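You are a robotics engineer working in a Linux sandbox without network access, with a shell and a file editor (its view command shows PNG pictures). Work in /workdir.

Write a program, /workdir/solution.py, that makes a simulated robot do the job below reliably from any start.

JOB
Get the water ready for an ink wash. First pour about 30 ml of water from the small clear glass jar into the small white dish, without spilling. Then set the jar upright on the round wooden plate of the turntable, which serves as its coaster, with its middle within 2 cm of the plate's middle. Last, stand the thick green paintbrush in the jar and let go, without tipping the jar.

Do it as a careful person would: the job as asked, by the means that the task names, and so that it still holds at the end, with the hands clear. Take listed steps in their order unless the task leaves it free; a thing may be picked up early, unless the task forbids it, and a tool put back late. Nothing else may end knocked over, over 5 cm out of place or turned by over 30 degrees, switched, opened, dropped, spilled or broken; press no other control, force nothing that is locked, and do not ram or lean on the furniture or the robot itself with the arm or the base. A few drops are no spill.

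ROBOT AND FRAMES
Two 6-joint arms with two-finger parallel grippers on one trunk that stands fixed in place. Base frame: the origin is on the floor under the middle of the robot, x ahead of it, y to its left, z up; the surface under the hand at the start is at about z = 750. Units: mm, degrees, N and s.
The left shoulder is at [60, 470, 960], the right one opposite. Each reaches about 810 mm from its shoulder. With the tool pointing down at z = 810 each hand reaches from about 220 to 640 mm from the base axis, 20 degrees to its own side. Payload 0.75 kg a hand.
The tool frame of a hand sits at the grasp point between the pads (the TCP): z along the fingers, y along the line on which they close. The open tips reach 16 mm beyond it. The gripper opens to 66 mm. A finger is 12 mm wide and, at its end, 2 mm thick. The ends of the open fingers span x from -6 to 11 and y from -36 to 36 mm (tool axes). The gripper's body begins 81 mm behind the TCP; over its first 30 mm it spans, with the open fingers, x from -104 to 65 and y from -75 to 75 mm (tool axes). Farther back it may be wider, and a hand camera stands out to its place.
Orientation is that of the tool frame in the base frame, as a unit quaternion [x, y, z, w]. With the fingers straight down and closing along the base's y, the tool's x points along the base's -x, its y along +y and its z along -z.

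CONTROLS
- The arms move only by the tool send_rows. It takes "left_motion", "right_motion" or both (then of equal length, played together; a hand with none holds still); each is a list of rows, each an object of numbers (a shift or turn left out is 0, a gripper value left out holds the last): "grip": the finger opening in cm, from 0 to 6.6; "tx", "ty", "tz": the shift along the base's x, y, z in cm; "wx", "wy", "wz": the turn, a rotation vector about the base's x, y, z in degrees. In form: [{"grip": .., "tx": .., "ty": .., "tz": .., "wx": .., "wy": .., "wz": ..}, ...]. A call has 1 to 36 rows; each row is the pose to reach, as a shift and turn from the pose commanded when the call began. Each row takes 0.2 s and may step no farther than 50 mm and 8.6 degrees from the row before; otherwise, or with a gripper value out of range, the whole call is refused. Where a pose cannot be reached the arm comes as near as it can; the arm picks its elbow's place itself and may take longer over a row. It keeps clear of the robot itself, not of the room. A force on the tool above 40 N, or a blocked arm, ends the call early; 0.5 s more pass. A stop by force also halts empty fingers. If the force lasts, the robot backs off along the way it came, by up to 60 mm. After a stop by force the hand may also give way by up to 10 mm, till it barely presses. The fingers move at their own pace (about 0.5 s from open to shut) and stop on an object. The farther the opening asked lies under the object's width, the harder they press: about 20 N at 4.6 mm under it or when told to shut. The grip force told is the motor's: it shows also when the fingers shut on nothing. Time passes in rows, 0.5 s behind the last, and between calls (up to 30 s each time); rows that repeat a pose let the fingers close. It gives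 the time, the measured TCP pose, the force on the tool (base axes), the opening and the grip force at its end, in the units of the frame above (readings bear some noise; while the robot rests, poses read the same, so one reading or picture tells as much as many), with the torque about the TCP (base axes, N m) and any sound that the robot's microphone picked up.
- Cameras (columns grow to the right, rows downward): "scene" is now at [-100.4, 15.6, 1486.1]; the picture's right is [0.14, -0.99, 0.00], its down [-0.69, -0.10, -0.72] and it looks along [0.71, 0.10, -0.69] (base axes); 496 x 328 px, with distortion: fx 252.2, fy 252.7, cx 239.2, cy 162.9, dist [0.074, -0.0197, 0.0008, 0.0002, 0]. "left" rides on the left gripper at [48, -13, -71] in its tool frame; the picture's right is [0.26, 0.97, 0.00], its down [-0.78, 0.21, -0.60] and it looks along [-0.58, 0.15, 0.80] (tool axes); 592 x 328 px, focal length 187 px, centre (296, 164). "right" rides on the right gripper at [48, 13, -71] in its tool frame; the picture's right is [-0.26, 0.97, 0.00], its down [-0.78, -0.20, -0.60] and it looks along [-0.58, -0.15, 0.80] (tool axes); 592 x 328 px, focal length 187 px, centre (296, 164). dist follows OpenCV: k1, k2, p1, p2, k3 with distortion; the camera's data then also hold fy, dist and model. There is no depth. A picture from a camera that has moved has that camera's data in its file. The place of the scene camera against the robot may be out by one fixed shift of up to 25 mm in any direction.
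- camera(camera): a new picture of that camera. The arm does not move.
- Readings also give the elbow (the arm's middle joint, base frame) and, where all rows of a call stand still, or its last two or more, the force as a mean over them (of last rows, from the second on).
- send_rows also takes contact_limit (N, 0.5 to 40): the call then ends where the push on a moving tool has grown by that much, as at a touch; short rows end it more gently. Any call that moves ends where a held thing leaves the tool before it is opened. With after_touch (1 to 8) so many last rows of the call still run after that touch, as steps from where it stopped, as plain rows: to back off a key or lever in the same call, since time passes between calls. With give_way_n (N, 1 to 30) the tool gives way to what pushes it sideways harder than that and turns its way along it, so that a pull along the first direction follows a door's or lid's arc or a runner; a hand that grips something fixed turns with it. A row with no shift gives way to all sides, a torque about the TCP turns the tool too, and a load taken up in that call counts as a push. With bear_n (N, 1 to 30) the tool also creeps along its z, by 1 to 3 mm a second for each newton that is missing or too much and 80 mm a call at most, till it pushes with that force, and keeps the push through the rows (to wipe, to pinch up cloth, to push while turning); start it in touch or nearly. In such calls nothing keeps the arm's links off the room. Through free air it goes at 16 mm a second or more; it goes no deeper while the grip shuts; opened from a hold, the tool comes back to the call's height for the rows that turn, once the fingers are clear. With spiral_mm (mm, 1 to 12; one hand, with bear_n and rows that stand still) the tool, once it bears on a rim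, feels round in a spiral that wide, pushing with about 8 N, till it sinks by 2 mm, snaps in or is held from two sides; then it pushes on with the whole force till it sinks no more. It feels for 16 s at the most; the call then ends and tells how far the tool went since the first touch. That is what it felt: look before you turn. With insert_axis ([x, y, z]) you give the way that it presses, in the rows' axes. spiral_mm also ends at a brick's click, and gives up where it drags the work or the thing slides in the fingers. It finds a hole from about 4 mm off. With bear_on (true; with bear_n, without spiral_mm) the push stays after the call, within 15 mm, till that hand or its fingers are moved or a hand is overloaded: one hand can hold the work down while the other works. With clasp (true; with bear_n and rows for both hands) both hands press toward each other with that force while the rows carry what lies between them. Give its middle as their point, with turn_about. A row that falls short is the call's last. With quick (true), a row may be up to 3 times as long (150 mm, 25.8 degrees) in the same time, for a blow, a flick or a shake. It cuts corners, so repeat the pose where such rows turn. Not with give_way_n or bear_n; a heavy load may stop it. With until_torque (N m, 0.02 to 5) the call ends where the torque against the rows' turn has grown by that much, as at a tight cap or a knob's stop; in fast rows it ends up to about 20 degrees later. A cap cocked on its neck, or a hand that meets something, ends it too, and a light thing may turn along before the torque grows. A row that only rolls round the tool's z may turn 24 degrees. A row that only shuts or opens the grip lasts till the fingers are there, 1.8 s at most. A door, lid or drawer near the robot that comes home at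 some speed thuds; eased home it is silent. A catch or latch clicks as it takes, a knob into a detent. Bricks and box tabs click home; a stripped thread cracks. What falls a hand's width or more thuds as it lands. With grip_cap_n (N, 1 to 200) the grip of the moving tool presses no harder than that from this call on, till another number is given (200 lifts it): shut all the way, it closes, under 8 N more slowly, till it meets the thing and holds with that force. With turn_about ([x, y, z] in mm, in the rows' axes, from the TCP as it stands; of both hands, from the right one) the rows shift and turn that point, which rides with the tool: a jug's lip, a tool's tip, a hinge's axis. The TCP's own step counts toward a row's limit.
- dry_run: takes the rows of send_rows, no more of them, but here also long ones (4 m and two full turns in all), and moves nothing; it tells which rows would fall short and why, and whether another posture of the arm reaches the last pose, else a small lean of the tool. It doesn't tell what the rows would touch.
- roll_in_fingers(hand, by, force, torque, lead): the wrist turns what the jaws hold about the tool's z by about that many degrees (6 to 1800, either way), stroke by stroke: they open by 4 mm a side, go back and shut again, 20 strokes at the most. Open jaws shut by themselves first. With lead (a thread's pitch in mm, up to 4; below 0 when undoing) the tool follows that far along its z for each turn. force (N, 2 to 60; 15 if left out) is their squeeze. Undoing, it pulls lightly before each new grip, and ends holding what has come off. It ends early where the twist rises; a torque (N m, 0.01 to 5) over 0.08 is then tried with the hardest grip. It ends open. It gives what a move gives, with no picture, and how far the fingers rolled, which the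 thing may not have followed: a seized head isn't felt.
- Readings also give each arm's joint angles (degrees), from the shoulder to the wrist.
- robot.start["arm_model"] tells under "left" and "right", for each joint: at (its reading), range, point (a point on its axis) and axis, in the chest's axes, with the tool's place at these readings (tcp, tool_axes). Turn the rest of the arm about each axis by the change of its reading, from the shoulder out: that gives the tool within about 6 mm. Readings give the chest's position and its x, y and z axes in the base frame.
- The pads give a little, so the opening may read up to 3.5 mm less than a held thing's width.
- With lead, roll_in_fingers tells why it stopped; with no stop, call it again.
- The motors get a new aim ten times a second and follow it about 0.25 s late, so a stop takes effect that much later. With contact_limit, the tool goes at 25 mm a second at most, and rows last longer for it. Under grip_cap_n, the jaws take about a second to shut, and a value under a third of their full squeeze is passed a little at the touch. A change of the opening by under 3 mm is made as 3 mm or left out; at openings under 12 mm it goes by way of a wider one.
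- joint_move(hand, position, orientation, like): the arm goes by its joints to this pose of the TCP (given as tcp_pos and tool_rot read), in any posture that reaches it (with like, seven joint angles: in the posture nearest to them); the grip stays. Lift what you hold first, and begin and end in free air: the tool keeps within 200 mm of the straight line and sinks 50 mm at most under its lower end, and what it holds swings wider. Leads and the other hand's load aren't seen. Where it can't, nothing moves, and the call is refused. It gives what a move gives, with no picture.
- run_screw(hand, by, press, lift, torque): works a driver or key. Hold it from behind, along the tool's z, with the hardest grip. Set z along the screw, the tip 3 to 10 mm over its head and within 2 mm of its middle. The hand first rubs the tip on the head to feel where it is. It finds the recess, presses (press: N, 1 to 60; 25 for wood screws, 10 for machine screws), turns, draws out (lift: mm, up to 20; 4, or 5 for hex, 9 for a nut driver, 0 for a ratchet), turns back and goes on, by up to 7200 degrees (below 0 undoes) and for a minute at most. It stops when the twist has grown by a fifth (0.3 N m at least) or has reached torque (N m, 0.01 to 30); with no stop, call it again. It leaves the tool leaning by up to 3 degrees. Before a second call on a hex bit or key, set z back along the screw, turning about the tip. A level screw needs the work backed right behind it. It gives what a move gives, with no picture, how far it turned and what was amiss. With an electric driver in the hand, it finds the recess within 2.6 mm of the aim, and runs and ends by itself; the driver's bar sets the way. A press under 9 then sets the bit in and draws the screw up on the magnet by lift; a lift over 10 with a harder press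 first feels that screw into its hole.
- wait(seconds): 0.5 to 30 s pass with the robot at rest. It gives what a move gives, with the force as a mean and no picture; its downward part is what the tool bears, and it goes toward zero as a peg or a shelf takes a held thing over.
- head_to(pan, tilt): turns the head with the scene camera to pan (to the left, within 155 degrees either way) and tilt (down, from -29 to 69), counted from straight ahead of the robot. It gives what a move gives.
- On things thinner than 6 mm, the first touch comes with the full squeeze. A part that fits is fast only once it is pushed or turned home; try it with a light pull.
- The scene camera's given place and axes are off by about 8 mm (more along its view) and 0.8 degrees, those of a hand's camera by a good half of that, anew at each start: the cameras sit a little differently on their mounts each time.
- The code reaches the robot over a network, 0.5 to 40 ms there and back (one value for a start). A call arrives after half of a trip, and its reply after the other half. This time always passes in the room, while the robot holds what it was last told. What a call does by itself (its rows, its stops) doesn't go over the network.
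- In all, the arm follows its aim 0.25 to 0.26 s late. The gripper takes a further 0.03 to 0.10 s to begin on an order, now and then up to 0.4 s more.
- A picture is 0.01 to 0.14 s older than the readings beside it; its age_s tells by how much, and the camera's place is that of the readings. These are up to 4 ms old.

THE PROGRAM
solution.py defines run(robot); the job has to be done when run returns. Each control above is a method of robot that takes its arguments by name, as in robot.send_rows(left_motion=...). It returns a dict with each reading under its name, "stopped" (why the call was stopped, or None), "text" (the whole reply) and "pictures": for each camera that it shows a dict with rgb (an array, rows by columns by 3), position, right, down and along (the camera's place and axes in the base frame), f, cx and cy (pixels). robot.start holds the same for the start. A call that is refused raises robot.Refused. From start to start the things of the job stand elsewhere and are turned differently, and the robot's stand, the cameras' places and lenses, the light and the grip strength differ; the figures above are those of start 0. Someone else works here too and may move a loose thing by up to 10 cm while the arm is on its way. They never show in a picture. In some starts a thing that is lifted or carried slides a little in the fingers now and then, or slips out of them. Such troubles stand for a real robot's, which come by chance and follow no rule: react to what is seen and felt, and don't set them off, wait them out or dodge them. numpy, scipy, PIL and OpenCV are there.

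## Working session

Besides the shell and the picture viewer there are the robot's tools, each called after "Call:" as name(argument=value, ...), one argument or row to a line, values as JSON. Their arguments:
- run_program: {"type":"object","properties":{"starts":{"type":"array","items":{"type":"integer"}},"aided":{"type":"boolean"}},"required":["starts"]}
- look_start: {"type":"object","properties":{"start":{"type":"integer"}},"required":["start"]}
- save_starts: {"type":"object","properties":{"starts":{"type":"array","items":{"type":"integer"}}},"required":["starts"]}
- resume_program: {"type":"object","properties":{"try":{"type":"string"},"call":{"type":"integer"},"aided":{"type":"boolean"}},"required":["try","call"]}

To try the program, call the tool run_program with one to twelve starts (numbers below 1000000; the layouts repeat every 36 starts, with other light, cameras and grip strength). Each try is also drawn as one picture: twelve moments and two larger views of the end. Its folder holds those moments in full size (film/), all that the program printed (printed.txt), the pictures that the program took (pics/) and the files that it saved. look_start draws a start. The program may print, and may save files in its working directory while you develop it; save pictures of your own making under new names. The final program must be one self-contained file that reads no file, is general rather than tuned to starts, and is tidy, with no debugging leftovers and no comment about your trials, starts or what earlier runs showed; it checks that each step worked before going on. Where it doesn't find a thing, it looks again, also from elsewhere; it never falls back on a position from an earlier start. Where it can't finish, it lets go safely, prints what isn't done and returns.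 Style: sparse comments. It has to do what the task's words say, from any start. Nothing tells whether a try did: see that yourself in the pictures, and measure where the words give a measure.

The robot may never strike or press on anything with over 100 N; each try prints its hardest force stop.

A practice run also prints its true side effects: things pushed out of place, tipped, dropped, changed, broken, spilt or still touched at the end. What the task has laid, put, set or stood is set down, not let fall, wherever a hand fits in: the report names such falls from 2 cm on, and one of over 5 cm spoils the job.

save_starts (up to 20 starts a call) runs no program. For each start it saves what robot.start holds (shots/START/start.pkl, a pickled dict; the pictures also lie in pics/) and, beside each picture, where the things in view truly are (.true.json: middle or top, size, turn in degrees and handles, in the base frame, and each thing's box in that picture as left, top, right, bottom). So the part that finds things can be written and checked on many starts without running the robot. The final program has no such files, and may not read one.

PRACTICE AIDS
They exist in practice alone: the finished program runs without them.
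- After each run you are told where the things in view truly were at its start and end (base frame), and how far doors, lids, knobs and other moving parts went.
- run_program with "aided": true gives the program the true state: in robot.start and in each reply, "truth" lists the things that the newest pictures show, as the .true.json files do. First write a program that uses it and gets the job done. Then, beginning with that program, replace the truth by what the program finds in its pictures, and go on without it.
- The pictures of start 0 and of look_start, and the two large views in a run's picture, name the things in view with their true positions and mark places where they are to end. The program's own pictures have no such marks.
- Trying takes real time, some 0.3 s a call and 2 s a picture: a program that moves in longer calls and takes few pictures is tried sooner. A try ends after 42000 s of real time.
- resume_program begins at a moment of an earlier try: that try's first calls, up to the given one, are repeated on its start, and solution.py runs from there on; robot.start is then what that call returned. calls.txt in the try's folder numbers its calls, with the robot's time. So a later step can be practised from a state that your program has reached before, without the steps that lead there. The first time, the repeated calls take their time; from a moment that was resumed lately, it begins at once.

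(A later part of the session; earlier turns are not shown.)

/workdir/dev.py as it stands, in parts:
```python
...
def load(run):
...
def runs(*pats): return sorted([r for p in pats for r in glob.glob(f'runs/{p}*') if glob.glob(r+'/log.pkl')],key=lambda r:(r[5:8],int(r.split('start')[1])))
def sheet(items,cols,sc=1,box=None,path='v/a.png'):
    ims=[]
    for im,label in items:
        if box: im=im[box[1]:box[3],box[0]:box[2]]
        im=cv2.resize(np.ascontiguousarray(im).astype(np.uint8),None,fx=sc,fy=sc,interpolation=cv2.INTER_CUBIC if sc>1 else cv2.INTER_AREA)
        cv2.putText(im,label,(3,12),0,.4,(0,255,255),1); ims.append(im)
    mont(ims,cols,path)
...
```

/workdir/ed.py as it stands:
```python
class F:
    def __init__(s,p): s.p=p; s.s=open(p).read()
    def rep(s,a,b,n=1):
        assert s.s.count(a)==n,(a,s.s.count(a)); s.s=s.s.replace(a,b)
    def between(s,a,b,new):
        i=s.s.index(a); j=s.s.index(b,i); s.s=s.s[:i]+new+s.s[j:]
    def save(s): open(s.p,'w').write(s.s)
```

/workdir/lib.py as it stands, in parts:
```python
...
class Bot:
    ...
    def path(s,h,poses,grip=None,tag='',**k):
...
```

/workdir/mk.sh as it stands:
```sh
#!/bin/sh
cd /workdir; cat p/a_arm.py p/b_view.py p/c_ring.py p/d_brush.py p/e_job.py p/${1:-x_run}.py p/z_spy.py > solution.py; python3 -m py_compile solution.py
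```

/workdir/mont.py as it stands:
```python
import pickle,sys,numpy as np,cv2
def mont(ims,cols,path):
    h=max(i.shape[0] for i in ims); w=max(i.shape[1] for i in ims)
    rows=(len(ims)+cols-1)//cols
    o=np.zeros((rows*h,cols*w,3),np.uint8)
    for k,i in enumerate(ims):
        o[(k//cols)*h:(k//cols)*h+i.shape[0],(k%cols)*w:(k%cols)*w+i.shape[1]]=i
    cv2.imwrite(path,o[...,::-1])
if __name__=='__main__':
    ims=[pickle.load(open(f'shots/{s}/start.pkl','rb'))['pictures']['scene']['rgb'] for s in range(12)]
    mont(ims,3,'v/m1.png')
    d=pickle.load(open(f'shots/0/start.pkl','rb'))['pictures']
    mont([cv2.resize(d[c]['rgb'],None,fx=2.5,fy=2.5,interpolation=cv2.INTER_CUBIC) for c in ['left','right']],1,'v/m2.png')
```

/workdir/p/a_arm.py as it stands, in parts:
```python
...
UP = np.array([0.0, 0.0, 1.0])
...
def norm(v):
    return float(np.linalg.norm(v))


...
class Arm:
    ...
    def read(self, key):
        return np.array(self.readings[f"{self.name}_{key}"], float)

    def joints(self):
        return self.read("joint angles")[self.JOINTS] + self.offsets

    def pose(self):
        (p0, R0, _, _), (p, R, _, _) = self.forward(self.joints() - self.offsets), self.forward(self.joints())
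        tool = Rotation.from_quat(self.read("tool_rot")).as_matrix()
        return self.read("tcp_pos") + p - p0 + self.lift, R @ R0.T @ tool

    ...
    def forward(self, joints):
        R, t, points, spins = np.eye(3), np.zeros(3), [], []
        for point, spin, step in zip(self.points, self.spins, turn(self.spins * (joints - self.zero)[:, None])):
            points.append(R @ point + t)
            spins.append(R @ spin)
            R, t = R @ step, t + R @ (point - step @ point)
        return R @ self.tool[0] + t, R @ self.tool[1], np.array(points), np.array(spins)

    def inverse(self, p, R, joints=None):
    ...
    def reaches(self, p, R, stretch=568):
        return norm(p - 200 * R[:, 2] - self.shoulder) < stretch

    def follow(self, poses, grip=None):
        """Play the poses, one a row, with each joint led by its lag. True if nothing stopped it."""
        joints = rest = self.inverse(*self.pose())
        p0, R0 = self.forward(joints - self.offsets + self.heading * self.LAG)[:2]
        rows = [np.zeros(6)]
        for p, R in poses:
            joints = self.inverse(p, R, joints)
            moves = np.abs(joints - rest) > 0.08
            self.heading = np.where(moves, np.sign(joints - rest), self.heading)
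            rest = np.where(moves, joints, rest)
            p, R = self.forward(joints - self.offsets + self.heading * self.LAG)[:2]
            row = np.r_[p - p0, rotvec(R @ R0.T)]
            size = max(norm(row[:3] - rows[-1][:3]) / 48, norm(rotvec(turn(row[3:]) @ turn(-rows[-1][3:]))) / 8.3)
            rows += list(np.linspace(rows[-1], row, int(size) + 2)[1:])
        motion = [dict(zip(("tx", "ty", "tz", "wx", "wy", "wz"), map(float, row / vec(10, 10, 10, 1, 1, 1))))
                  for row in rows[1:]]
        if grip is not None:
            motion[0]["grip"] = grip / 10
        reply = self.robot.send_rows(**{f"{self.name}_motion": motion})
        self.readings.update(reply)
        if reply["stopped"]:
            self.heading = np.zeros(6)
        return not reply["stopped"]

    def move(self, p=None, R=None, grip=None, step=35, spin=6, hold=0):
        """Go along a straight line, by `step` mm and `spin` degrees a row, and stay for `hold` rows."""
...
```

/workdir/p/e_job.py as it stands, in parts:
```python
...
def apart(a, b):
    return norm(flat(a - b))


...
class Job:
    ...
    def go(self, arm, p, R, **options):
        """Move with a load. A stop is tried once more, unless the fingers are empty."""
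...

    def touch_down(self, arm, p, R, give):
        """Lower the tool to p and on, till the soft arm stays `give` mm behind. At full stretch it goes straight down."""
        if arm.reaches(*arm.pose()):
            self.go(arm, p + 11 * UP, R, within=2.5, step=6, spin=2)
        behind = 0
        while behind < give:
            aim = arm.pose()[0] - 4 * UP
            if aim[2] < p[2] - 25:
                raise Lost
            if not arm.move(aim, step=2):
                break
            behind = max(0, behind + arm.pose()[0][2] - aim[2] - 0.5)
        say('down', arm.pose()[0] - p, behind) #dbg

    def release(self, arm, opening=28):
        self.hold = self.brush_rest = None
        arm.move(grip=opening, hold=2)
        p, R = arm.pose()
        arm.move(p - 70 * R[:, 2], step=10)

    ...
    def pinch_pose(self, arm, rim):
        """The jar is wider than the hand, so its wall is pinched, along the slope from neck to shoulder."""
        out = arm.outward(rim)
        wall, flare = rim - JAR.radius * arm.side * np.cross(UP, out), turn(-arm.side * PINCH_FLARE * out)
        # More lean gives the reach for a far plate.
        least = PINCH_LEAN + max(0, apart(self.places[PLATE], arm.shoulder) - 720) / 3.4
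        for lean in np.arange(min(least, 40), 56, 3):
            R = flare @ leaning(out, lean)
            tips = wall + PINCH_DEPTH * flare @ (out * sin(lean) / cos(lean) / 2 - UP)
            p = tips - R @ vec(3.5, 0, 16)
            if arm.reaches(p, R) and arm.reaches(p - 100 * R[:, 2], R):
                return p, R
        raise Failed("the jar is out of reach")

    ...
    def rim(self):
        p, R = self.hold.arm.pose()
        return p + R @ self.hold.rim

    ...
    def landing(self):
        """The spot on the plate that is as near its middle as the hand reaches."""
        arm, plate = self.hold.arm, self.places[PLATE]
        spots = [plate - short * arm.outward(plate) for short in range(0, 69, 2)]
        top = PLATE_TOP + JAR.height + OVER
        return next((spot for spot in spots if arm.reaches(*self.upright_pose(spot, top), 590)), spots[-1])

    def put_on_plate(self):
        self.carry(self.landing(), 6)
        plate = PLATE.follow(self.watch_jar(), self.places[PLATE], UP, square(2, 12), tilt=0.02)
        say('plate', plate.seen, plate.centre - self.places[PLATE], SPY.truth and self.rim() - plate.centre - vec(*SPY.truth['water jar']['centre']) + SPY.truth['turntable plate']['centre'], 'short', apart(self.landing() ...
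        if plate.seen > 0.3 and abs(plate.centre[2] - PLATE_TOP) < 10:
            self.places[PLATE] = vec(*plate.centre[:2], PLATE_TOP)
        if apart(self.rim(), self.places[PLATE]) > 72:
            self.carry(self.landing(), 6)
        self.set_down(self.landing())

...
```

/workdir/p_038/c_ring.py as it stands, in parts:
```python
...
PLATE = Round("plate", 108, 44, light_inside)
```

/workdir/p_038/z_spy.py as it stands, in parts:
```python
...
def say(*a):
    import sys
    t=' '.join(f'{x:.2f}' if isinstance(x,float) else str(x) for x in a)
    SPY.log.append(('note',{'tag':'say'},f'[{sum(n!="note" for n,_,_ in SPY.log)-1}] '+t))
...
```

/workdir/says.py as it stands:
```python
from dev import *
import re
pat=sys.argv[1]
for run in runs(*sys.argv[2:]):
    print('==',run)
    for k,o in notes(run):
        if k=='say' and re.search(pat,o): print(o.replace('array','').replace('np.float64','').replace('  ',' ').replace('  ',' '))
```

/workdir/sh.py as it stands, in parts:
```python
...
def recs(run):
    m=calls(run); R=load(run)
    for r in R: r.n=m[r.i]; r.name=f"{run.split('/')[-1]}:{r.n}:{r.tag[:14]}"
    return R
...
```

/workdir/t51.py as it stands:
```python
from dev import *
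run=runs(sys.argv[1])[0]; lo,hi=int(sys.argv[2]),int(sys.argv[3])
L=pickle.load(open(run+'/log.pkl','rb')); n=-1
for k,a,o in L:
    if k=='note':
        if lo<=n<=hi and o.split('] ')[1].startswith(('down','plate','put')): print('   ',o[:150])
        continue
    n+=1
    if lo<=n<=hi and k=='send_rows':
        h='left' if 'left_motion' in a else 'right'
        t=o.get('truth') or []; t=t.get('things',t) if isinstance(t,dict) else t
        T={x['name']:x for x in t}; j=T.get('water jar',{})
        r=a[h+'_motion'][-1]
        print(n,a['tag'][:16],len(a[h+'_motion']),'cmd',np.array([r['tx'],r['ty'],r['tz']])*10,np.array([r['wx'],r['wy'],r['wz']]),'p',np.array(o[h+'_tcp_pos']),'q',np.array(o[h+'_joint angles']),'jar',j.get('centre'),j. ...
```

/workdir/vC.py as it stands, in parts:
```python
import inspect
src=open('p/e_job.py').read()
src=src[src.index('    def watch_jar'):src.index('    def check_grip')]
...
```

```bash
cd /workdir && cat > t72.py <<'EOF'
from dev import *
for run in runs(*sys.argv[1:]):
    L=pickle.load(open(run+'/log.pkl','rb')); n=-1; last={}; out=[]
    for k,a,o in L:
        if k=='note':
            if isinstance(o,str) and '] plate' in o:
                h,q,p,quat,j=last['m']
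                from scipy.spatial.transform import Rotation as Ro
                z=Ro.from_quat(quat).as_matrix()[:,2]
                S=np.linalg.norm(np.array(p)-200*z-np.array([60,470*(1 if h=='left' else -1),960]))
                out.append(f"{h[0]} q3 {q[3]:.0f} S {S:.0f} lean {np.degrees(np.arccos(-z[2])):.0f} z {j and j[2]-839} short {o.split()[-1]} seen {o.split()[2]}")
            if isinstance(o,str) and '] put' in o and out: out[-1]+=' put '+o.split('put')[1]
            continue
        n+=1
        if k=='send_rows':
            h='left' if 'left_motion' in a else 'right'
            t=o.get('truth') or []; t=t.get('things',t) if isinstance(t,dict) else t
            T={x['name']:x for x in t}
            last['m']=(h,o[h+'_joint angles'],o[h+'_tcp_pos'],o[h+'_tool_rot'],T.get('water jar',{}).get('centre'))
    print(run[5:],*out,sep='\n    ')
EOF
python3 t72.py 039; rm -f v/a.png; cat sh.py | head -40
```

```text
039_start58
    l q3 38 S 589 lean 33 z 10.0 short 60.00 seen 0.54 put  [[437.0, -104.0, 839.0], 1]
    r q3 99 S 436 lean 30 z 8.0 short 0.00 seen 0.50 put  [[471.0, -147.0, 840.0], 2]
039_start77
    l q3 24 S 602 lean 30 z 10.0 short 68.00 seen 0.74 put  [[474.0, -44.0, 840.0], 2]
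    r q3 74 S 516 lean 29 z 11.0 short 0.00 seen 0.45 put  [[523.0, -98.0, 840.0], 2]
039_start87
    l q3 34 S 594 lean 31 z 17.0 short 68.00 seen 0.57 put  [[435.0, -95.0, 859.0], 0]
    r q3 97 S 443 lean 31 z 11.0 short 0.00 seen 0.49 put  [[468.0, -146.0, 839.0], 1]
039_start103
    l q3 50 S 571 lean 26 z 19.0 short 0.00 seen 0.61 put  [[412.0, -49.0, 840.0], 1]
039_start109
    l q3 20 S 604 lean 20 z 8.0 short 66.00 seen 0.57 put  [[441.0, -52.0, 840.0], 1]
    r q3 86 S 482 lean 29 z 11.0 short 0.00 seen 0.49 put  [[469.0, -101.0, 839.0], 1]
039_start110
    l q3 34 S 594 lean 22 z 15.0 short 68.00 seen 0.61 put  [[434.0, -43.0, 839.0], 0]
    r q3 84 S 486 lean 28 z 12.0 short 0.00 seen 0.50 put  [[473.0, -98.0, 839.0], 0]
039_start306
    l q3 39 S 587 lean 29 z 12.0 short 36.00 seen 0.59 put  [[493.0, -27.0, 839.0], 1]
    r q3 60 S 552 lean 27 z 14.0 short 0.00 seen 0.45 put  [[521.0, -50.0, 839.0], 1]
039_start307
    l q3 16 S 605 lean 31 z 6.0 short 24.00 seen 0.33 put  [[499.0, -33.0, 839.0], 0]
    r q3 61 S 550 lean 28 z 10.0 short 0.00 seen 0.56 put  [[524.0, -48.0, 840.0], 1]
039_start313
    l q3 34 S 594 lean 26 z 12.0 short 52.00 seen 0.63 put  [[433.0, -71.0, 839.0], 0]
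    r q3 89 S 472 lean 28 z 10.0 short 0.00 seen 0.61 put  [[471.0, -101.0, 839.0], 0]
039_start315
    l q3 32 S 596 lean 26 z 11.0 short 12.00 seen 0.43 put  [[409.0, -94.0, 839.0], 0]
    r q3 98 S 439 lean 29 z 11.0 short 0.00 seen 0.49 put  [[419.0, -100.0, 839.0], 1]
039_start319
    l q3 57 S 559 lean 28 z 16.0 short 0.00 seen 0.43 put  [[421.0, -51.0, 839.0], 0]
039_start323
    l q3 37 S 590 lean 28 z 8.0 short 40.00 seen 0.56 put  [[437.0, -67.0, 839.0], 1]
    r q3 90 S 470 lean 31 z 12.0 short 0.00 seen 0.30 put  [[461.0, -98.0, 839.0], 1]
from dev import *
# sh.py run cols scale callnumbers...
def calls(run):
    L=pickle.load(open(f'{run}/log.pkl','rb')); m={}; n=-1
    for i,(k,_,_) in enumerate(L):
        if k!='note': n+=1
        m[i]=n
    return m
def recs(run):
    m=calls(run); R=load(run)
    for r in R: r.n=m[r.i]; r.name=f"{run.split('/')[-1]}:{r.n}:{r.tag[:14]}"
    return R
if __name__=='__main__':
    run=runs(sys.argv[1])[0]; want=list(map(int,sys.argv[4:]))
    sheet([(r.rgb,r.name) for r in recs(run) if r.n in want],int(sys.argv[2]),float(sys.argv[3]))
```

```bash
cd /workdir && python3 says.py 'plate|down|put' 039_start87 | cut -c1-150; python3 t51.py 039_start87 52 62; python3 says.py '\] down' 039 038 | grep down | awk '{$1="";print}' | tr '\n' ';'
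```

```text
== runs/039_start87
[3] see plate left None
[5] see plate left (([ 488.9, -164. , 803.8]), ([-3. , -0.8]), (0.71))
[7] see plate left (([ 471.3, -157.4, 802.3]), ([-3.3, 1.3]), (0.79))
[56] plate 0.57 [-4.7 -7.1 0.1] [-1.1 -0.3 35.2] short 68.00
[58] down [ 1.1 -2.7 19.7] 12.71
[58] put [[435.0, -95.0, 859.0], 0]
[72] see plate right (([ 466.7, -164.6, 798.5]), ([-0.1, 1.3]), (0.87))
[86] plate 0.49 [ 2.9 6.4 -0.6] [-0.7 0.1 36.2] short 0.00
[91] down [-1.7 3.9 -0.1] 6.57
[91] put [[468.0, -146.0, 839.0], 1]
[100] see plate right (([ 468.3, -158.1, 799.3]), ([0.1, 0. ]), (1.0))
[120] down [ 3.4 2.6 -5.2] 4.81
[147] see plate right (([ 467.3, -157.4, 793.8]), ([ 0.2, -0.1]), (0.96))
52 go<carry 3 cmd [-26.6 -15.   21.5] [-0.5 -0.4 -3. ] p [424.5  -4.1 845.7] q [ 47.4  40.5   0.   75.4  24.2  40.1 -10.1] jar [444.0, 14.0, 802.0] 0 0.0 -90.0
54 go<carry 4 cmd [ 5.5 -1.6 61.5] [-1.4 -1.1 -0.1] p [426.2  -7.5 900.7] q [47.3 36.7  0.  71.4 22.  47.2 -7.2] jar [447.0, 11.0, 857.0] 0 -1.0 -90.0
55 go<carry 7 cmd [-15.5 -96.7 -28.3] [ 1.9  1.6 -6.4] p [ 415.3 -102.2  899.6] q [53.6 57.   0.  33.5 17.5 63.7  0.5] jar [438.0, -84.0, 856.0] 0 -6.0 -90.0
    [56] plate 0.57 [-4.7 -7.1  0.1] [-1.1 -0.3 35.2] short 68.00
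57 go<carry 1 cmd [-5.3 -8.5 -4.4] [ 0.8  0.8 -1.3] p [ 410.7 -111.2  893.9] q [54.2 62.4  0.  23.8 17.3 68.9  1.5] jar [433.0, -92.0, 850.0] 1 -8.0 -90.0
58 touch_down<set_d 3 cmd [-0.3 -1.8 18.7] [-1.7 -0.9 -0.3] p [ 411.2 -113.7  903.2] q [54.3 62.9  0.  21.2 17.3 69.9  1.5] jar [435.0, -95.0, 859.0] 0 -8.0 -90.0
    [58] down [ 1.1 -2.7 19.7] 12.71
    [58] put [[435.0, -95.0, 859.0], 0]
59 release<set_down 3 cmd [0. 0. 0.] [0. 0. 0.] p [ 410.3 -114.9  895.7] q [54.3 63.   0.  22.4 17.8 68.9  1.3] jar [433.0, -114.0, 839.0] 0 -19.0 -93.0
60 release<set_down 8 cmd [-0.3 38.9 59.3] [0.4 0.2 0.2] p [411.1 -79.4 955.2] q [52.2 49.1  0.  38.  18.7 67.9 -1.1] jar [435.0, -112.0, 839.0] 0 -17.0 -93.0
61 search<gauge_dis 12 cmd [ 62.8 406.9  29.7] [19.5 -2.2 36.8] p [ 478.5  325.2 1005.1] q [18.8  6.   0.  94.8  0.7 62.5  2.1] jar [435.0, -112.0, 839.0] 0 -17.0 -93.0
 down [-0.8 -0.2 -0.1] 5.78; down [ 4.6 3.5 -7.1] 5.08; down [-4.3 0.6 -9.4] 6.69; down [-2. -6.5 13. ] 6.18; down [-3.8 -1.3 -2.2] 7.91; down [-1.2 1.9 -2.1] 6.79; down [ 7.9 1.9 -6.7] 6.34; down [ 1.2 -0.2 -4.3] 6.51; down [-1. 2.7 -0.5] 5.26; down [ 6.2 2.8 -4. ] 5.72; down [-2. -1.8 -9.2] 7.07; down [-3.7 2.5 -3.1] 0; down [ 1.2 -0. 0.2] 5.29; down [-3.5 -5.3 -7.2] 3.40; down [ 2.3 -0.3 -4. ] 6.78; down [-3.3 -3.3 0.3] 3.78; down [2.2 1.9 1.1] 3.87; down [-1.8 -1.2 -0.5] 6.68; down [ 0.8 0.1 -0.2] 5.38; down [ 1.4 0.1 -1.5] 6.10; down [-1.5 -3.6 3.4] 6.50; down [0.6 0.5 5.4] 6.30; down [-5.5 -2.4 -2.7] 4.40; down [3.8 3.7 7.3] 3.22; down [-2.4 -2.1 -2.7] 6.30; down [ 3.3 5.3 -3.3] 4.30; down [-5.1 -0. -2.6] 4.60; down [-3.9 -3.4 1.8] 6.39; down [-2.3 3.6 5.8] 5.31; down [0.1 0.7 2.1] 6.59; down [-2.8 -1.4 -9.3] 5.71; down [-0.6 -0.9 -9.7] 4.47; down [ 1.1 -2.7 19.7] 12.71; down [-1.7 3.9 -0.1] 6.57; down [ 3.4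 2.6 -5.2] 4.81; down [-4.4 -4.5 7.8] 4.99; down [-7.5 2.3 1.5] 4.92; down [ 6.1 0.8 -8. ] 5.59; down [-3.7 -2.5 11. ] 4.25; down [-3.4 -3.6 -9.1] 4.58; down [11. -5. 0.] 3.39; down [-0.3 -0.8 -1.3] 6.33; down [ 0.2 -2.3 -8.1] 5.61; down [ 3.2 -0.4 0.2] 6.03; down [1.6 0.5 0.1] 7.12; down [-1.7 0.3 -7.5] 5.51; down [-1.5 -2.4 8.9] 5.54; down [ 0.8 -6.2 0.6] 7.88; down [ 1.2 -0.2 0.4] 5.88; down [ 6. 3.1 -5.8] 5.47; down [ 8.3 -9.5 7.5] 4.77; down [1.3 1.1 0.3] 4.82; down [ 5.7 -0.8 -6.1] 3.85; down [ -3.9 -12.9 0.8] 6.29; down [ 1.3 -0.1 0.7] 4.85; down [ 6.4 3.8 10.5] 3.30; down [ 0.4 1.1 -4.6] 6.26; down [ 1.3 -10.8 -0.8] 7.39; down [ 0. 0.3 -0.6] 7.20; down [ 3.8 1.1 -6.5] 4.14; down [ 1.8 1.4 -0.3] 4.55; down [ 1.9 2.5 -0.8] 5.45; down [-3.8 -5. 2.1] 6.87; down [ 0.9 1.6 -1.5] 7.56; down [ 4.6 0.8 -1.3] 4.49;
```

```bash
cd /workdir && cat > /tmp/e2.py <<'EOF'
from ed import F
f=F('p/e_job.py')
f.between('    def touch_down(','    def release(','''    def touch_down(self, arm, p, R, give):
        """Lower the tool to p and on, till the soft arm stays `give` mm behind its command, or more well above p."""
        if arm.reaches(*arm.pose()):
            self.go(arm, p + 11 * UP, R, within=2.5, step=6, spin=2)
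        behind = 0
        while behind < give + max(0, arm.pose()[0][2] - p[2] - 9):
            aim = arm.pose()[0] + 4 * arm.downward()
            if aim[2] < p[2] - 25:
                raise Lost
            if not arm.move(aim, step=2):
                break
            behind = max(0, behind + min(4, arm.pose()[0][2] - aim[2]) - 0.5)
        say('down', arm.pose()[0] - p, behind) #dbg

''')
f.rep("arm.shoulder) - 720) / 3.4","arm.shoulder) - 700) / 4")
f.rep("top), 590)","top), 584)")
f.rep('''        if apart(self.rim(), self.places[PLATE]) > 72:
            self.carry''','''        if apart(self.rim(), self.places[PLATE]) > 78:
            self.carry''')
f.save()
f=F('p/a_arm.py')
f.rep('''    def follow(self, poses''','''    def downward(self):
        """Straight down or, at full stretch, the way that the shoulder alone swings the hand."""
        p, R = self.pose()
        _, _, points, spins = self.forward(self.joints())
        way = np.cross(spins[1], p - self.lift - 200 * R[:, 2] - points[1])
        return -UP if self.reaches(p, R) else -way / way[2]

    def follow(self, poses''')
f.save()
EOF
PYTHONPATH=. python3 /tmp/e2.py; cat dev.py | head -60; python3 - <<'EOF'
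import pickle,numpy as np
np.set_printoptions(precision=2,suppress=True,linewidth=200)
import sys; sys.path.insert(0,'/workdir')
src=open('/workdir/p/a_arm.py').read(); G={}; exec(src,G)
for s,n0 in ((87,57),(307,48),(109,52),(315,None)):
    L=[x for x in pickle.load(open(f'/workdir/runs/039_start{s}/log.pkl','rb')) if x[0]!='note']
    if n0 is None: continue
    class R: start=L[0][2]
    a=G['Arm'](R,'left',dict(L[n0][2]))
    p,Rm=a.pose(); j=a.inverse(p,Rm)
    print(s,j,a.downward(),'\n  up',a.inverse(p-4*G['UP'],Rm,j)-j,'\n  arc',a.inverse(p+4*a.downward(),Rm,j)-j, a.forward(j)[2][3:]-(p-200*Rm[:,2]))
EOF
```

```text
import pickle,glob,sys,types,importlib,numpy as np,cv2
from mont import mont
np.set_printoptions(precision=1,suppress=True,linewidth=220)
def code(*parts):
    m=types.ModuleType('sol'); exec(compile(''.join(open(f'p/{p}.py').read() for p in parts),'sol','exec'),m.__dict__); return m
class Rec: pass
def load(run):
    L=pickle.load(open(f'{run}/log.pkl','rb')); st={}; T={}; out=[]
    start=L[0][2]
    for i,(n,k,o) in enumerate(L):
        if n=='note': continue
        st={**st,**o}
        t=o.get('truth')
        if t:
            if isinstance(t,dict): t=t.get('things',t)
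            T={**T,**{x['name']:x for x in t if not(x['name']=='ink brush' and x['size'][0]<12)}}
        if n=='camera':
            r=Rec(); r.i=i; r.tag=k['tag']; r.cam=k['camera']; r.pic=o['pictures'][r.cam]; r.rgb=r.pic['rgb']; r.st=st; r.T=T; r.run=run; r.bias=k.get('bias'); r.start=start; r.name=f"{run.split('/')[-1]}:{i}:{r.tag}"; out.append(r)
    return out
def notes(run): return [(k['tag'],o) for n,k,o in pickle.load(open(f'{run}/log.pkl','rb')) if n=='note']
def runs(*pats): return sorted([r for p in pats for r in glob.glob(f'runs/{p}*') if glob.glob(r+'/log.pkl')],key=lambda r:(r[5:8],int(r.split('start')[1])))
def sheet(items,cols,sc=1,box=None,path='v/a.png'):
    ims=[]
    for im,label in items:
        if box: im=im[box[1]:box[3],box[0]:box[2]]
        im=cv2.resize(np.ascontiguousarray(im).astype(np.uint8),None,fx=sc,fy=sc,interpolation=cv2.INTER_CUBIC if sc>1 else cv2.INTER_AREA)
        cv2.putText(im,label,(3,12),0,.4,(0,255,255),1); ims.append(im)
    mont(ims,cols,path)
def arm_of(S,r):
    rob=types.SimpleNamespace(start=r.start if 'arm_model' in r.start else pickle.load(open('shots/0/start.pkl','rb')))
    a=S.Arm(rob,r.cam,dict(r.st)); a.picture=lambda:r.rgb
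    return a
_M={}
def view(S,r):
    key=(r.run,r.cam)
    if key not in _M:
        import os
        f=f'{r.run}/mount_{r.cam}.npy'
        if not os.path.exists(f):
            rs=[x for x in load(r.run) if x.cam==r.cam and x.st[r.cam+'_gripper_width']>27][:7]
            np.save(f,np.median([S.View(arm_of(S,x)).arm.mounts[0] for x in rs],0))
        _M[key]=np.load(f)
    a=arm_of(S,r); a.mounts=[_M[key]]*7
    if r.bias is not None and r.bias[0].shape==(6,): a.offsets,a.lift=r.bias
    return S.View(a)
87 [54.21 62.22 24.08 17.36 68.7   1.41] [ 0.11 -0.15 -1.  ] 
  up [-0.   -0.19  1.14  0.11 -0.9  -0.3 ] 
  arc [ 0.    0.38  0.01  0.05 -0.38 -0.13] [[-58.35  80.81  -6.68]
 [ -0.03  -0.11  -0.16]
 [  2.13 -52.94 -90.65]]
307 [44.82 65.87 16.8  22.37 75.59  1.61] [ 0.13 -0.13 -1.  ] 
  up [ 0.   -0.75  2.27  0.16 -1.41 -0.6 ] 
  arc [ 0.    0.36  0.05  0.04 -0.38 -0.16] [[-70.3   69.72 -12.88]
 [  0.02  -0.16  -0.13]
 [ -0.37 -54.26 -89.89]]
109 [53.55 62.27 21.06 10.58 79.56  2.36] [ 0.12 -0.17 -1.  ] 
  up [ 0.   -0.45  1.67  0.04 -1.2  -0.23] 
  arc [ 0.    0.37  0.04  0.01 -0.41 -0.08] [[-58.93  79.78 -11.83]
 [  0.11  -0.12  -0.15]
 [  3.02 -35.99 -98.59]]
```

```bash
cd /workdir && cat p/d_brush.py; python3 - <<'EOF'
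from sh import *
it=[]
for run,want in (('039_start58',(132,134,136)),('039_start103',(144,146,148))):
    it+=[(r.rgb,r.name) for r in recs(runs(run)[0]) if r.n in want]
sheet(it,3,0.9)
EOF
```

```text
# The brush, measured from the tip of its bristles.
FERRULE_END = 53
Brush = namedtuple("Brush", "tip along")


def is_green(view, points):
    red, green, blue = np.moveaxis(view.rgb + 8, 2, 0)
    return sample(np.minimum(green / red - 1.12, green / blue - 1.05) * view.free, view.pixels(points)) > 0


def green_bars(view, origin, u, v):
    """The slim green patches, laid on a plane through `origin`: their middle, direction and spread along it."""
    plane = origin + u[:, None] + v
    count, labels = cv2.connectedComponents(np.uint8(is_green(view, plane)))
    for label in range(1, count):
        spot = plane[labels == label]
        if len(spot) > 150:
            middle = spot.mean(0)
            along, across = np.linalg.svd(spot - middle, full_matrices=False)[2][:2]
            if np.std(spot @ across) < 7:
                yield middle, along, (spot - middle) @ along


def stands_out(view, line, across):
    """How much a slim thing along these points differs from the ground on both sides."""
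    strip = line + vec(-11, 11, -3, -1.5, 0, 1.5, 3)[:, None, None] * across
    beside, on = np.split(sample(view.blue, view.pixels(strip)), [2])
    contrast = np.maximum(on.max(0) - beside.max(0), beside.min(0) - on.min(0))
    return np.mean(np.clip(contrast, 0, 0.4) * view.shows(strip).all(0))


def lying_brush(view, near, within):
    """The brush that lies on the level plane through `near`, or None. Its ferrule goes on where the green ends."""
    steps, beyond = np.arange(-within, within, 1.0)[:, None], np.arange(4, 46.0)[:, None]
    for middle, along, spread in green_bars(view, near, steps * vec(1, 0, 0), steps * vec(0, 1, 0)):
        ends = [middle + end * along for end in np.percentile(spread, (0.3, 99.7))]
        if 105 < norm(ends[1] - ends[0]) < 165 and view.shows(ends + np.outer((-4, 4), along)).all():
            first, last = (stands_out(view, end + way * beyond * along, np.cross(UP, along))
                           for end, way in zip(ends, (-1, 1)))
            if abs(first - last) > 0.12:
                end, along = (ends[0], along) if first > last else (ends[1], -along)
                return Brush(end - FERRULE_END * along, along)
    return None


def brush_near(view, expected, sideways):
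    """The brush near where it is expected, taken to be off only lengthwise and `sideways`, or None."""
    found = []
    steps = np.outer(np.arange(-70, 71), sideways), np.outer(np.arange(-110, 111), expected.along)
    for middle, along, spread in green_bars(view, expected.tip + 105 * expected.along, *steps):
        way = np.sign(along @ expected.along)
        first, last = np.percentile(way * spread, (0.5, 99.5))
        if last - first > 30 and way * along @ expected.along > cos(35):
            found.append(Brush(middle + (first - FERRULE_END) * way * along, way * along))
    return min(found, key=lambda brush: brush.tip @ expected.along, default=None)


def brush_stands(view, rim):
    """Whether a green handle rises out of the jar's mouth, leaning on its rim."""
    spokes, steps = circles(np.zeros(3), UP, 1, 90), np.arange(10, 80, 4)[:, None, None]
    handles = (rim + 22 * spokes + steps * (cos(lean) * UP + sin(lean) * spokes) for lean in range(10, 40, 3))
    return any(is_green(view, handle).mean(0).max() > 0.7 for handle in handles)
```

View /workdir/v/a.png

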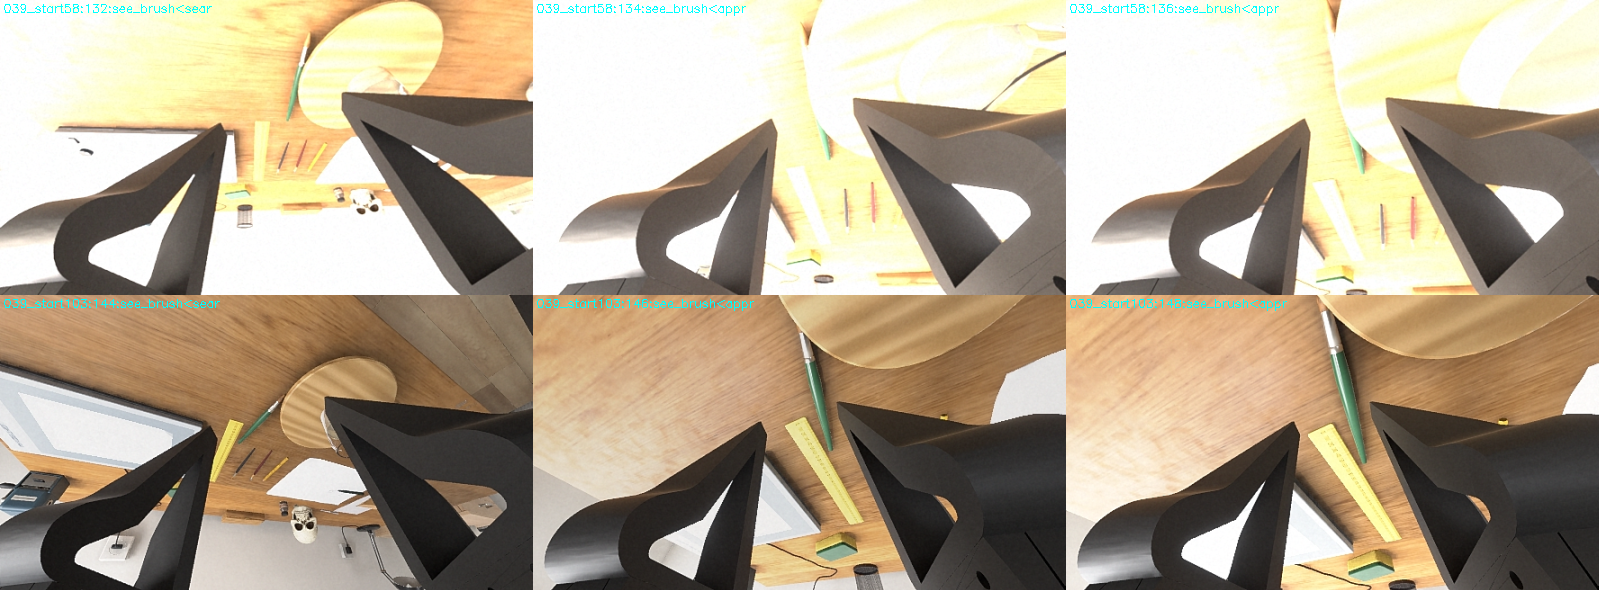

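```bash
cd /workdir && ./mk.sh
```

```text
(no output)
```

Call:
run_program(
  starts=[87,307,109,77,303,81,10,20,28,33,29,32],
  aided=true,
)

```text
start 87: the program ran to its end; ended at 213 s after 152 calls; force stops 0; side effects: none; picture: runs/040_start87/film.png
truly, at the start (base frame, mm): water jar middle [402.0, 96.0, 794.0], turned -1.0 degrees; mixing dish middle [547.0, 302.0, 765.0], turned -78.0 degrees; turntable top [470.0, -150.0, 795.0], turned -90.0 degrees; ink brush middle [470.0, -300.0, 756.0], turned -90.0 degrees; turntable plate middle [470.0, -150.0, 788.0], turned to -0.0 degrees (shut 0.0, open 360.0)
truly, at the end (base frame, mm): water jar middle [468.0, -148.0, 839.0], turned -21.0 degrees; mixing dish middle [547.0, 302.0, 765.0], turned -78.0 degrees; turntable top [470.0, -150.0, 795.0], turned -91.0 degrees; ink brush middle [475.0, -131.0, 880.0], turned -85.0 degrees; turntable plate middle [470.0, -150.0, 788.0], turned to -1.0 degrees (shut 0.0, open 360.0)
truly, parts that move: turntable plate turns from 0 (shut) to 360 (open) degrees: -0 at the start, -1.5 to -0 on the way, -1 at the end
The dish holds about 27 ml.

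start 307: the program ran to its end; ended at 253 s after 182 calls; force stops 1, the hardest at 40 N; side effects: none; picture: runs/040_start307/film.png
truly, at the start (base frame, mm): water jar middle [582.0, 249.0, 794.0], turned 117.0 degrees; mixing dish middle [545.0, 396.0, 765.0], turned 152.0 degrees; turntable top [520.0, -50.0, 795.0], turned -90.0 degrees; ink brush middle [520.0, -200.0, 756.0], turned -90.0 degrees; turntable plate middle [520.0, -50.0, 788.0], turned to -0.0 degrees (shut 0.0, open 360.0)
truly, at the end (base frame, mm): water jar middle [521.0, -49.0, 839.0], turned 99.0 degrees; mixing dish middle [545.0, 396.0, 765.0], turned 152.0 degrees; turntable top [520.0, -50.0, 795.0], turned -85.0 degrees; ink brush middle [527.0, -32.0, 880.0], turned -62.0 degrees
truly, parts that move: turntable plate turns from 0 (shut) to 360 (open) degrees: -0 at the start, -1.8 to 4.8 on the way, 4.8 at the end
recover 34 ['pour', 'dip', 'watch_dish', 'check_grip']
   STOP 94 stopped in row 3 (left hand): the force on the tool passed its limit at 40 N (the readings are from after the stop); the commanded pose is now the measured one
The dish holds about 32 ml.

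start 109: the program ran to its end; ended at 212 s after 151 calls; force stops 0; side effects: none; picture: runs/040_start109/film.png
truly, at the start (base frame, mm): water jar middle [373.0, 127.0, 794.0], turned 153.0 degrees; mixing dish middle [558.0, 302.0, 765.0], turned -18.0 degrees; turntable top [470.0, -100.0, 795.0], turned -90.0 degrees; ink brush middle [470.0, -250.0, 756.0], turned -90.0 degrees; turntable plate middle [470.0, -100.0, 788.0], turned to -0.0 degrees (shut 0.0, open 360.0)
truly, at the end (base frame, mm): water jar middle [468.0, -99.0, 839.0], turned 147.0 degrees; mixing dish middle [558.0, 302.0, 765.0], turned -18.0 degrees; turntable top [470.0, -100.0, 795.0], turned -95.0 degrees; ink brush middle [476.0, -82.0, 880.0], turned -56.0 degrees
truly, parts that move: turntable plate turns from 0 (shut) to 360 (open) degrees: -0 at the start, -5.1 to 1.1 on the way, -5.1 at the end
The dish holds about 27 ml.

start 77: the program ran to its end; ended at 331 s after 244 calls; force stops 0; side effects: none; picture: runs/040_start77/film.png
truly, at the start (base frame, mm): water jar middle [629.0, 137.0, 794.0], turned 9.0 degrees; mixing dish middle [528.0, 305.0, 765.0], turned 106.0 degrees; turntable top [520.0, -100.0, 795.0], turned -90.0 degrees; ink brush middle [520.0, -250.0, 756.0], turned -90.0 degrees; turntable plate middle [520.0, -100.0, 788.0], turned to -0.0 degrees (shut 0.0, open 360.0)
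truly, at the end (base frame, mm): water jar middle [577.0, -116.0, 839.0], turned 4.0 degrees; mixing dish middle [528.0, 305.0, 765.0], turned 106.0 degrees; turntable top [520.0, -100.0, 795.0], turned -86.0 degrees; ink brush middle [578.0, -97.0, 880.0], turned -23.0 degrees
truly, parts that move: turntable plate turns from 0 (shut) to 360 (open) degrees: -0 at the start, -6.8 to 4.8 on the way, 4.3 at the end
The dish holds about 35 ml.
   STOP 120 stopped in row 4 (right hand): the held thing left the tool; the commanded pose is now the measured one
recover 120 ['place_brush', 'take_brush', 'go']
recover 182 ['place_brush']
recover 214 ['place_brush', 'take_brush', 'pinch_brush']
Stopped: the brush is not to be seen.
Not done: standing the brush in the jar.

start 303: the program ran to its end; ended at 251 s after 182 calls; force stops 0; side effects: none; picture: runs/040_start303/film.png
truly, at the start (base frame, mm): water jar middle [402.0, 96.0, 794.0], turned -1.0 degrees; mixing dish middle [547.0, 302.0, 765.0], turned -78.0 degrees; turntable top [470.0, -150.0, 795.0], turned -90.0 degrees; ink brush middle [470.0, -300.0, 756.0], turned -90.0 degrees; turntable plate middle [470.0, -150.0, 788.0], turned to -0.0 degrees (shut 0.0, open 360.0)
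truly, at the end (base frame, mm): water jar middle [472.0, -151.0, 839.0], turned -12.0 degrees; mixing dish middle [547.0, 302.0, 765.0], turned -78.0 degrees; turntable top [470.0, -150.0, 795.0], turned -93.0 degrees; ink brush middle [481.0, -134.0, 880.0], turned -54.0 degrees; turntable plate middle [470.0, -150.0, 788.0], turned to -3.3 degrees (shut 0.0, open 360.0)
truly, parts that move: turntable plate turns from 0 (shut) to 360 (open) degrees: -0 at the start, -3.3 to 4.8 on the way, -3.3 at the end
The dish holds about 30 ml.
recover 86 ['place_jar', 'take_jar', 'check_grip']

start 81: the program ran to its end; ended at 234 s after 135 calls; force stops 0; side effects: water jar tipped; spilled 101 ml or g; spilled 7 ml, which were soaked up; something was spilt; picture: runs/040_start81/film.png
truly, at the start (base frame, mm): water jar middle [479.0, 96.0, 794.0], turned -18.0 degrees; mixing dish middle [536.0, 228.0, 765.0], turned 152.0 degrees; turntable top [470.0, -50.0, 795.0], turned -90.0 degrees; ink brush middle [470.0, -200.0, 756.0], turned -90.0 degrees; turntable plate middle [470.0, -50.0, 788.0], turned to -0.0 degrees (shut 0.0, open 360.0)
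truly, at the end (base frame, mm): water jar middle [513.0, 145.0, 785.0], turned -21.0 degrees; mixing dish middle [536.0, 228.0, 765.0], turned 152.0 degrees; turntable top [470.0, -50.0, 795.0], turned -94.0 degrees; ink brush middle [470.0, -200.0, 756.0], turned -90.0 degrees
truly, parts that move: turntable plate turns from 0 (shut) to 360 (open) degrees: -0 at the start, -3.6 to -0 on the way, -3.6 at the end; light box switch turns from -10 (shut) to 10 (open) degrees: -10 at the start, -10 to -10 on the way, -10 at the end; dimmer dial turns from 0 (shut) to 240 (open) degrees: 0 at the start, 0 to 0 on the way, 0 at the end
recover 32 ['pour', 'dip', 'watch_dish', 'check_grip']
   STOP 80 stopped in row 1 (left hand): the held thing left the tool; the commanded pose is now the measured one
recover 80 ['pour', 'put_on_plate', 'carry', 'go']
The dish holds about 43 ml.
Stopped: the jar is not to be seen.
Not done: setting the jar on the plate.
Not done: standing the brush in the jar.

start 10: the program ran to its end; ended at 219 s after 150 calls; force stops 0; side effects: none; picture: runs/040_start10/film.png
truly, at the start (base frame, mm): water jar middle [492.0, 65.0, 794.0], turned 95.0 degrees; mixing dish middle [506.0, 271.0, 765.0], turned -126.0 degrees; turntable top [470.0, -150.0, 795.0], turned -90.0 degrees; ink brush middle [470.0, -300.0, 756.0], turned -90.0 degrees; turntable plate middle [470.0, -150.0, 788.0], turned to -0.0 degrees (shut 0.0, open 360.0)
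truly, at the end (base frame, mm): water jar middle [468.0, -150.0, 839.0], turned 88.0 degrees; mixing dish middle [506.0, 271.0, 765.0], turned -126.0 degrees; ink brush middle [471.0, -132.0, 880.0], turned -74.0 degrees; turntable plate middle [470.0, -150.0, 788.0], turned to -11.4 degrees (shut 0.0, open 360.0)
truly, parts that move: turntable plate turns from 0 (shut) to 360 (open) degrees: -0 at the start, -13.2 to 0.1 on the way, -11.4 at the end
The dish holds about 27 ml.

start 20: the program ran to its end; ended at 657 s after 479 calls; force stops 0; side effects: none; picture: runs/040_start20/film.png
truly, at the start (base frame, mm): water jar middle [488.0, 59.0, 794.0], turned 81.0 degrees; mixing dish middle [525.0, 208.0, 765.0], turned -70.0 degrees; turntable top [470.0, -150.0, 795.0], turned -90.0 degrees; ink brush middle [470.0, -300.0, 756.0], turned -90.0 degrees; turntable plate middle [470.0, -150.0, 788.0], turned to -0.0 degrees (shut 0.0, open 360.0)
truly, at the end (base frame, mm): water jar middle [470.0, -149.0, 839.0], turned 50.0 degrees; mixing dish middle [525.0, 208.0, 765.0], turned -70.0 degrees; turntable top [470.0, -150.0, 795.0], turned -94.0 degrees; ink brush middle [478.0, -132.0, 880.0], turned -37.0 degrees; turntable plate middle [470.0, -150.0, 788.0], turned to -4.1 degrees (shut 0.0, open 360.0)
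truly, parts that move: turntable plate turns from 0 (shut) to 360 (open) degrees: -0 at the start, -5.5 to -0 on the way, -4.1 at the end
recover 23 ['pour', 'take_jar']
recover 45 ['pour', 'take_jar']
recover 67 ['pour', 'take_jar']
recover 89 ['pour', 'take_jar']
recover 111 ['pour', 'take_jar']
recover 133 ['pour', 'take_jar']
recover 155 ['pour', 'take_jar']
recover 177 ['pour', 'take_jar']
recover 199 ['pour', 'take_jar']
recover 223 ['pour', 'take_jar']
recover 245 ['pour', 'take_jar']
recover 267 ['pour', 'take_jar']
recover 289 ['pour', 'take_jar']
recover 311 ['pour', 'take_jar']
recover 333 ['pour', 'take_jar']
The dish holds about 27 ml.

start 28: the program ran to its end; ended at 206 s after 140 calls; force stops 0; side effects: none; picture: runs/040_start28/film.png
truly, at the start (base frame, mm): water jar middle [429.0, 172.0, 794.0], turned -57.0 degrees; mixing dish middle [583.0, 265.0, 765.0], turned -173.0 degrees; turntable top [520.0, -100.0, 795.0], turned -90.0 degrees; ink brush middle [520.0, -250.0, 756.0], turned -90.0 degrees; turntable plate middle [520.0, -100.0, 788.0], turned to -0.0 degrees (shut 0.0, open 360.0)
truly, at the end (base frame, mm): water jar middle [517.0, -100.0, 839.0], turned -84.0 degrees; mixing dish middle [583.0, 265.0, 765.0], turned -174.0 degrees; turntable top [520.0, -100.0, 795.0], turned -89.0 degrees; ink brush middle [524.0, -83.0, 880.0], turned -43.0 degrees
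truly, parts that move: turntable plate turns from 0 (shut) to 360 (open) degrees: -0 at the start, -1.7 to 0.9 on the way, 0.7 at the end
The dish holds about 31 ml.

start 33: the program ran to its end; ended at 207 s after 143 calls; force stops 0; side effects: none; picture: runs/040_start33/film.png
truly, at the start (base frame, mm): water jar middle [322.0, 125.0, 794.0], turned 87.0 degrees; mixing dish middle [431.0, 242.0, 765.0], turned -82.0 degrees; turntable top [420.0, -150.0, 795.0], turned -90.0 degrees; ink brush middle [420.0, -300.0, 756.0], turned -90.0 degrees; turntable plate middle [420.0, -150.0, 788.0], turned to -0.0 degrees (shut 0.0, open 360.0)
truly, at the end (base frame, mm): water jar middle [420.0, -153.0, 839.0], turned 70.0 degrees; mixing dish middle [431.0, 242.0, 765.0], turned -82.0 degrees; turntable top [420.0, -150.0, 795.0], turned -93.0 degrees; ink brush middle [428.0, -136.0, 880.0], turned -50.0 degrees; turntable plate middle [420.0, -150.0, 788.0], turned to -2.9 degrees (shut 0.0, open 360.0)
truly, parts that move: turntable plate turns from 0 (shut) to 360 (open) degrees: -0 at the start, -3.3 to 0.3 on the way, -2.9 at the end
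The dish holds about 31 ml.

start 29: the program ran to its end; ended at 208 s after 141 calls; force stops 0; side effects: none; picture: runs/040_start29/film.png
truly, at the start (base frame, mm): water jar middle [570.0, 94.0, 794.0], turned -25.0 degrees; mixing dish middle [542.0, 245.0, 765.0], turned -26.0 degrees; turntable top [520.0, -50.0, 795.0], turned -90.0 degrees; ink brush middle [520.0, -200.0, 756.0], turned -90.0 degrees; turntable plate middle [520.0, -50.0, 788.0], turned to -0.0 degrees (shut 0.0, open 360.0)
truly, at the end (base frame, mm): water jar middle [521.0, -51.0, 839.0], turned -45.0 degrees; mixing dish middle [542.0, 245.0, 765.0], turned -27.0 degrees; ink brush middle [524.0, -32.0, 880.0], turned -83.0 degrees
truly, parts that move: turntable plate turns from 0 (shut) to 360 (open) degrees: -0 at the start, -6 to 3.3 on the way, -6 at the end
The dish holds about 27 ml.

start 32: the program ran to its end; ended at 699 s after 519 calls; force stops 0; side effects: none; picture: runs/040_start32/film.png
truly, at the start (base frame, mm): water jar middle [436.0, 77.0, 794.0], turned 100.0 degrees; mixing dish middle [574.0, 304.0, 765.0], turned 38.0 degrees; turntable top [470.0, -150.0, 795.0], turned -90.0 degrees; ink brush middle [470.0, -300.0, 756.0], turned -90.0 degrees; turntable plate middle [470.0, -150.0, 788.0], turned to -0.0 degrees (shut 0.0, open 360.0)
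truly, at the end (base frame, mm): water jar middle [428.0, 79.0, 794.0], turned 96.0 degrees; mixing dish middle [574.0, 304.0, 765.0], turned 38.0 degrees; turntable top [470.0, -150.0, 795.0], turned -90.0 degrees; ink brush middle [470.0, -300.0, 756.0], turned -90.0 degrees; turntable plate middle [470.0, -150.0, 788.0], turned to -0.0 degrees (shut 0.0, open 360.0); model turntable middle [470.0, -150.0, 765.0], turned -90.0 degrees
truly, parts that move: turntable plate turns from 0 (shut) to 360 (open) degrees: -0 at the start, -0 to -0 on the way, -0 at the end
recover 25 ['pour', 'take_jar']
recover 49 ['pour', 'take_jar']
recover 71 ['pour', 'take_jar']
recover 95 ['pour', 'take_jar']
recover 119 ['pour', 'take_jar']
recover 145 ['pour', 'take_jar']
recover 165 ['pour', 'approach_jar']
recover 185 ['pour', 'approach_jar']
recover 205 ['pour', 'approach_jar']
recover 225 ['pour', 'approach_jar']
recover 247 ['pour', 'take_jar']
recover 267 ['pour', 'approach_jar']
recover 291 ['pour', 'take_jar']
recover 311 ['pour', 'approach_jar']
recover 333 ['pour', 'take_jar']
recover 353 ['pour', 'approach_jar']
recover 373 ['pour', 'approach_jar']
recover 393 ['pour', 'approach_jar']
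recover 413 ['pour', 'approach_jar']
recover 435 ['pour', 'approach_jar']
recover 455 ['pour', 'approach_jar']
recover 475 ['pour', 'approach_jar']
recover 495 ['pour', 'approach_jar']
recover 515 ['pour', 'approach_jar']
Stopped: things kept slipping or moving.
Not done: pouring the water.
Not done: setting the jar on the plate.
Not done: standing the brush in the jar.
```

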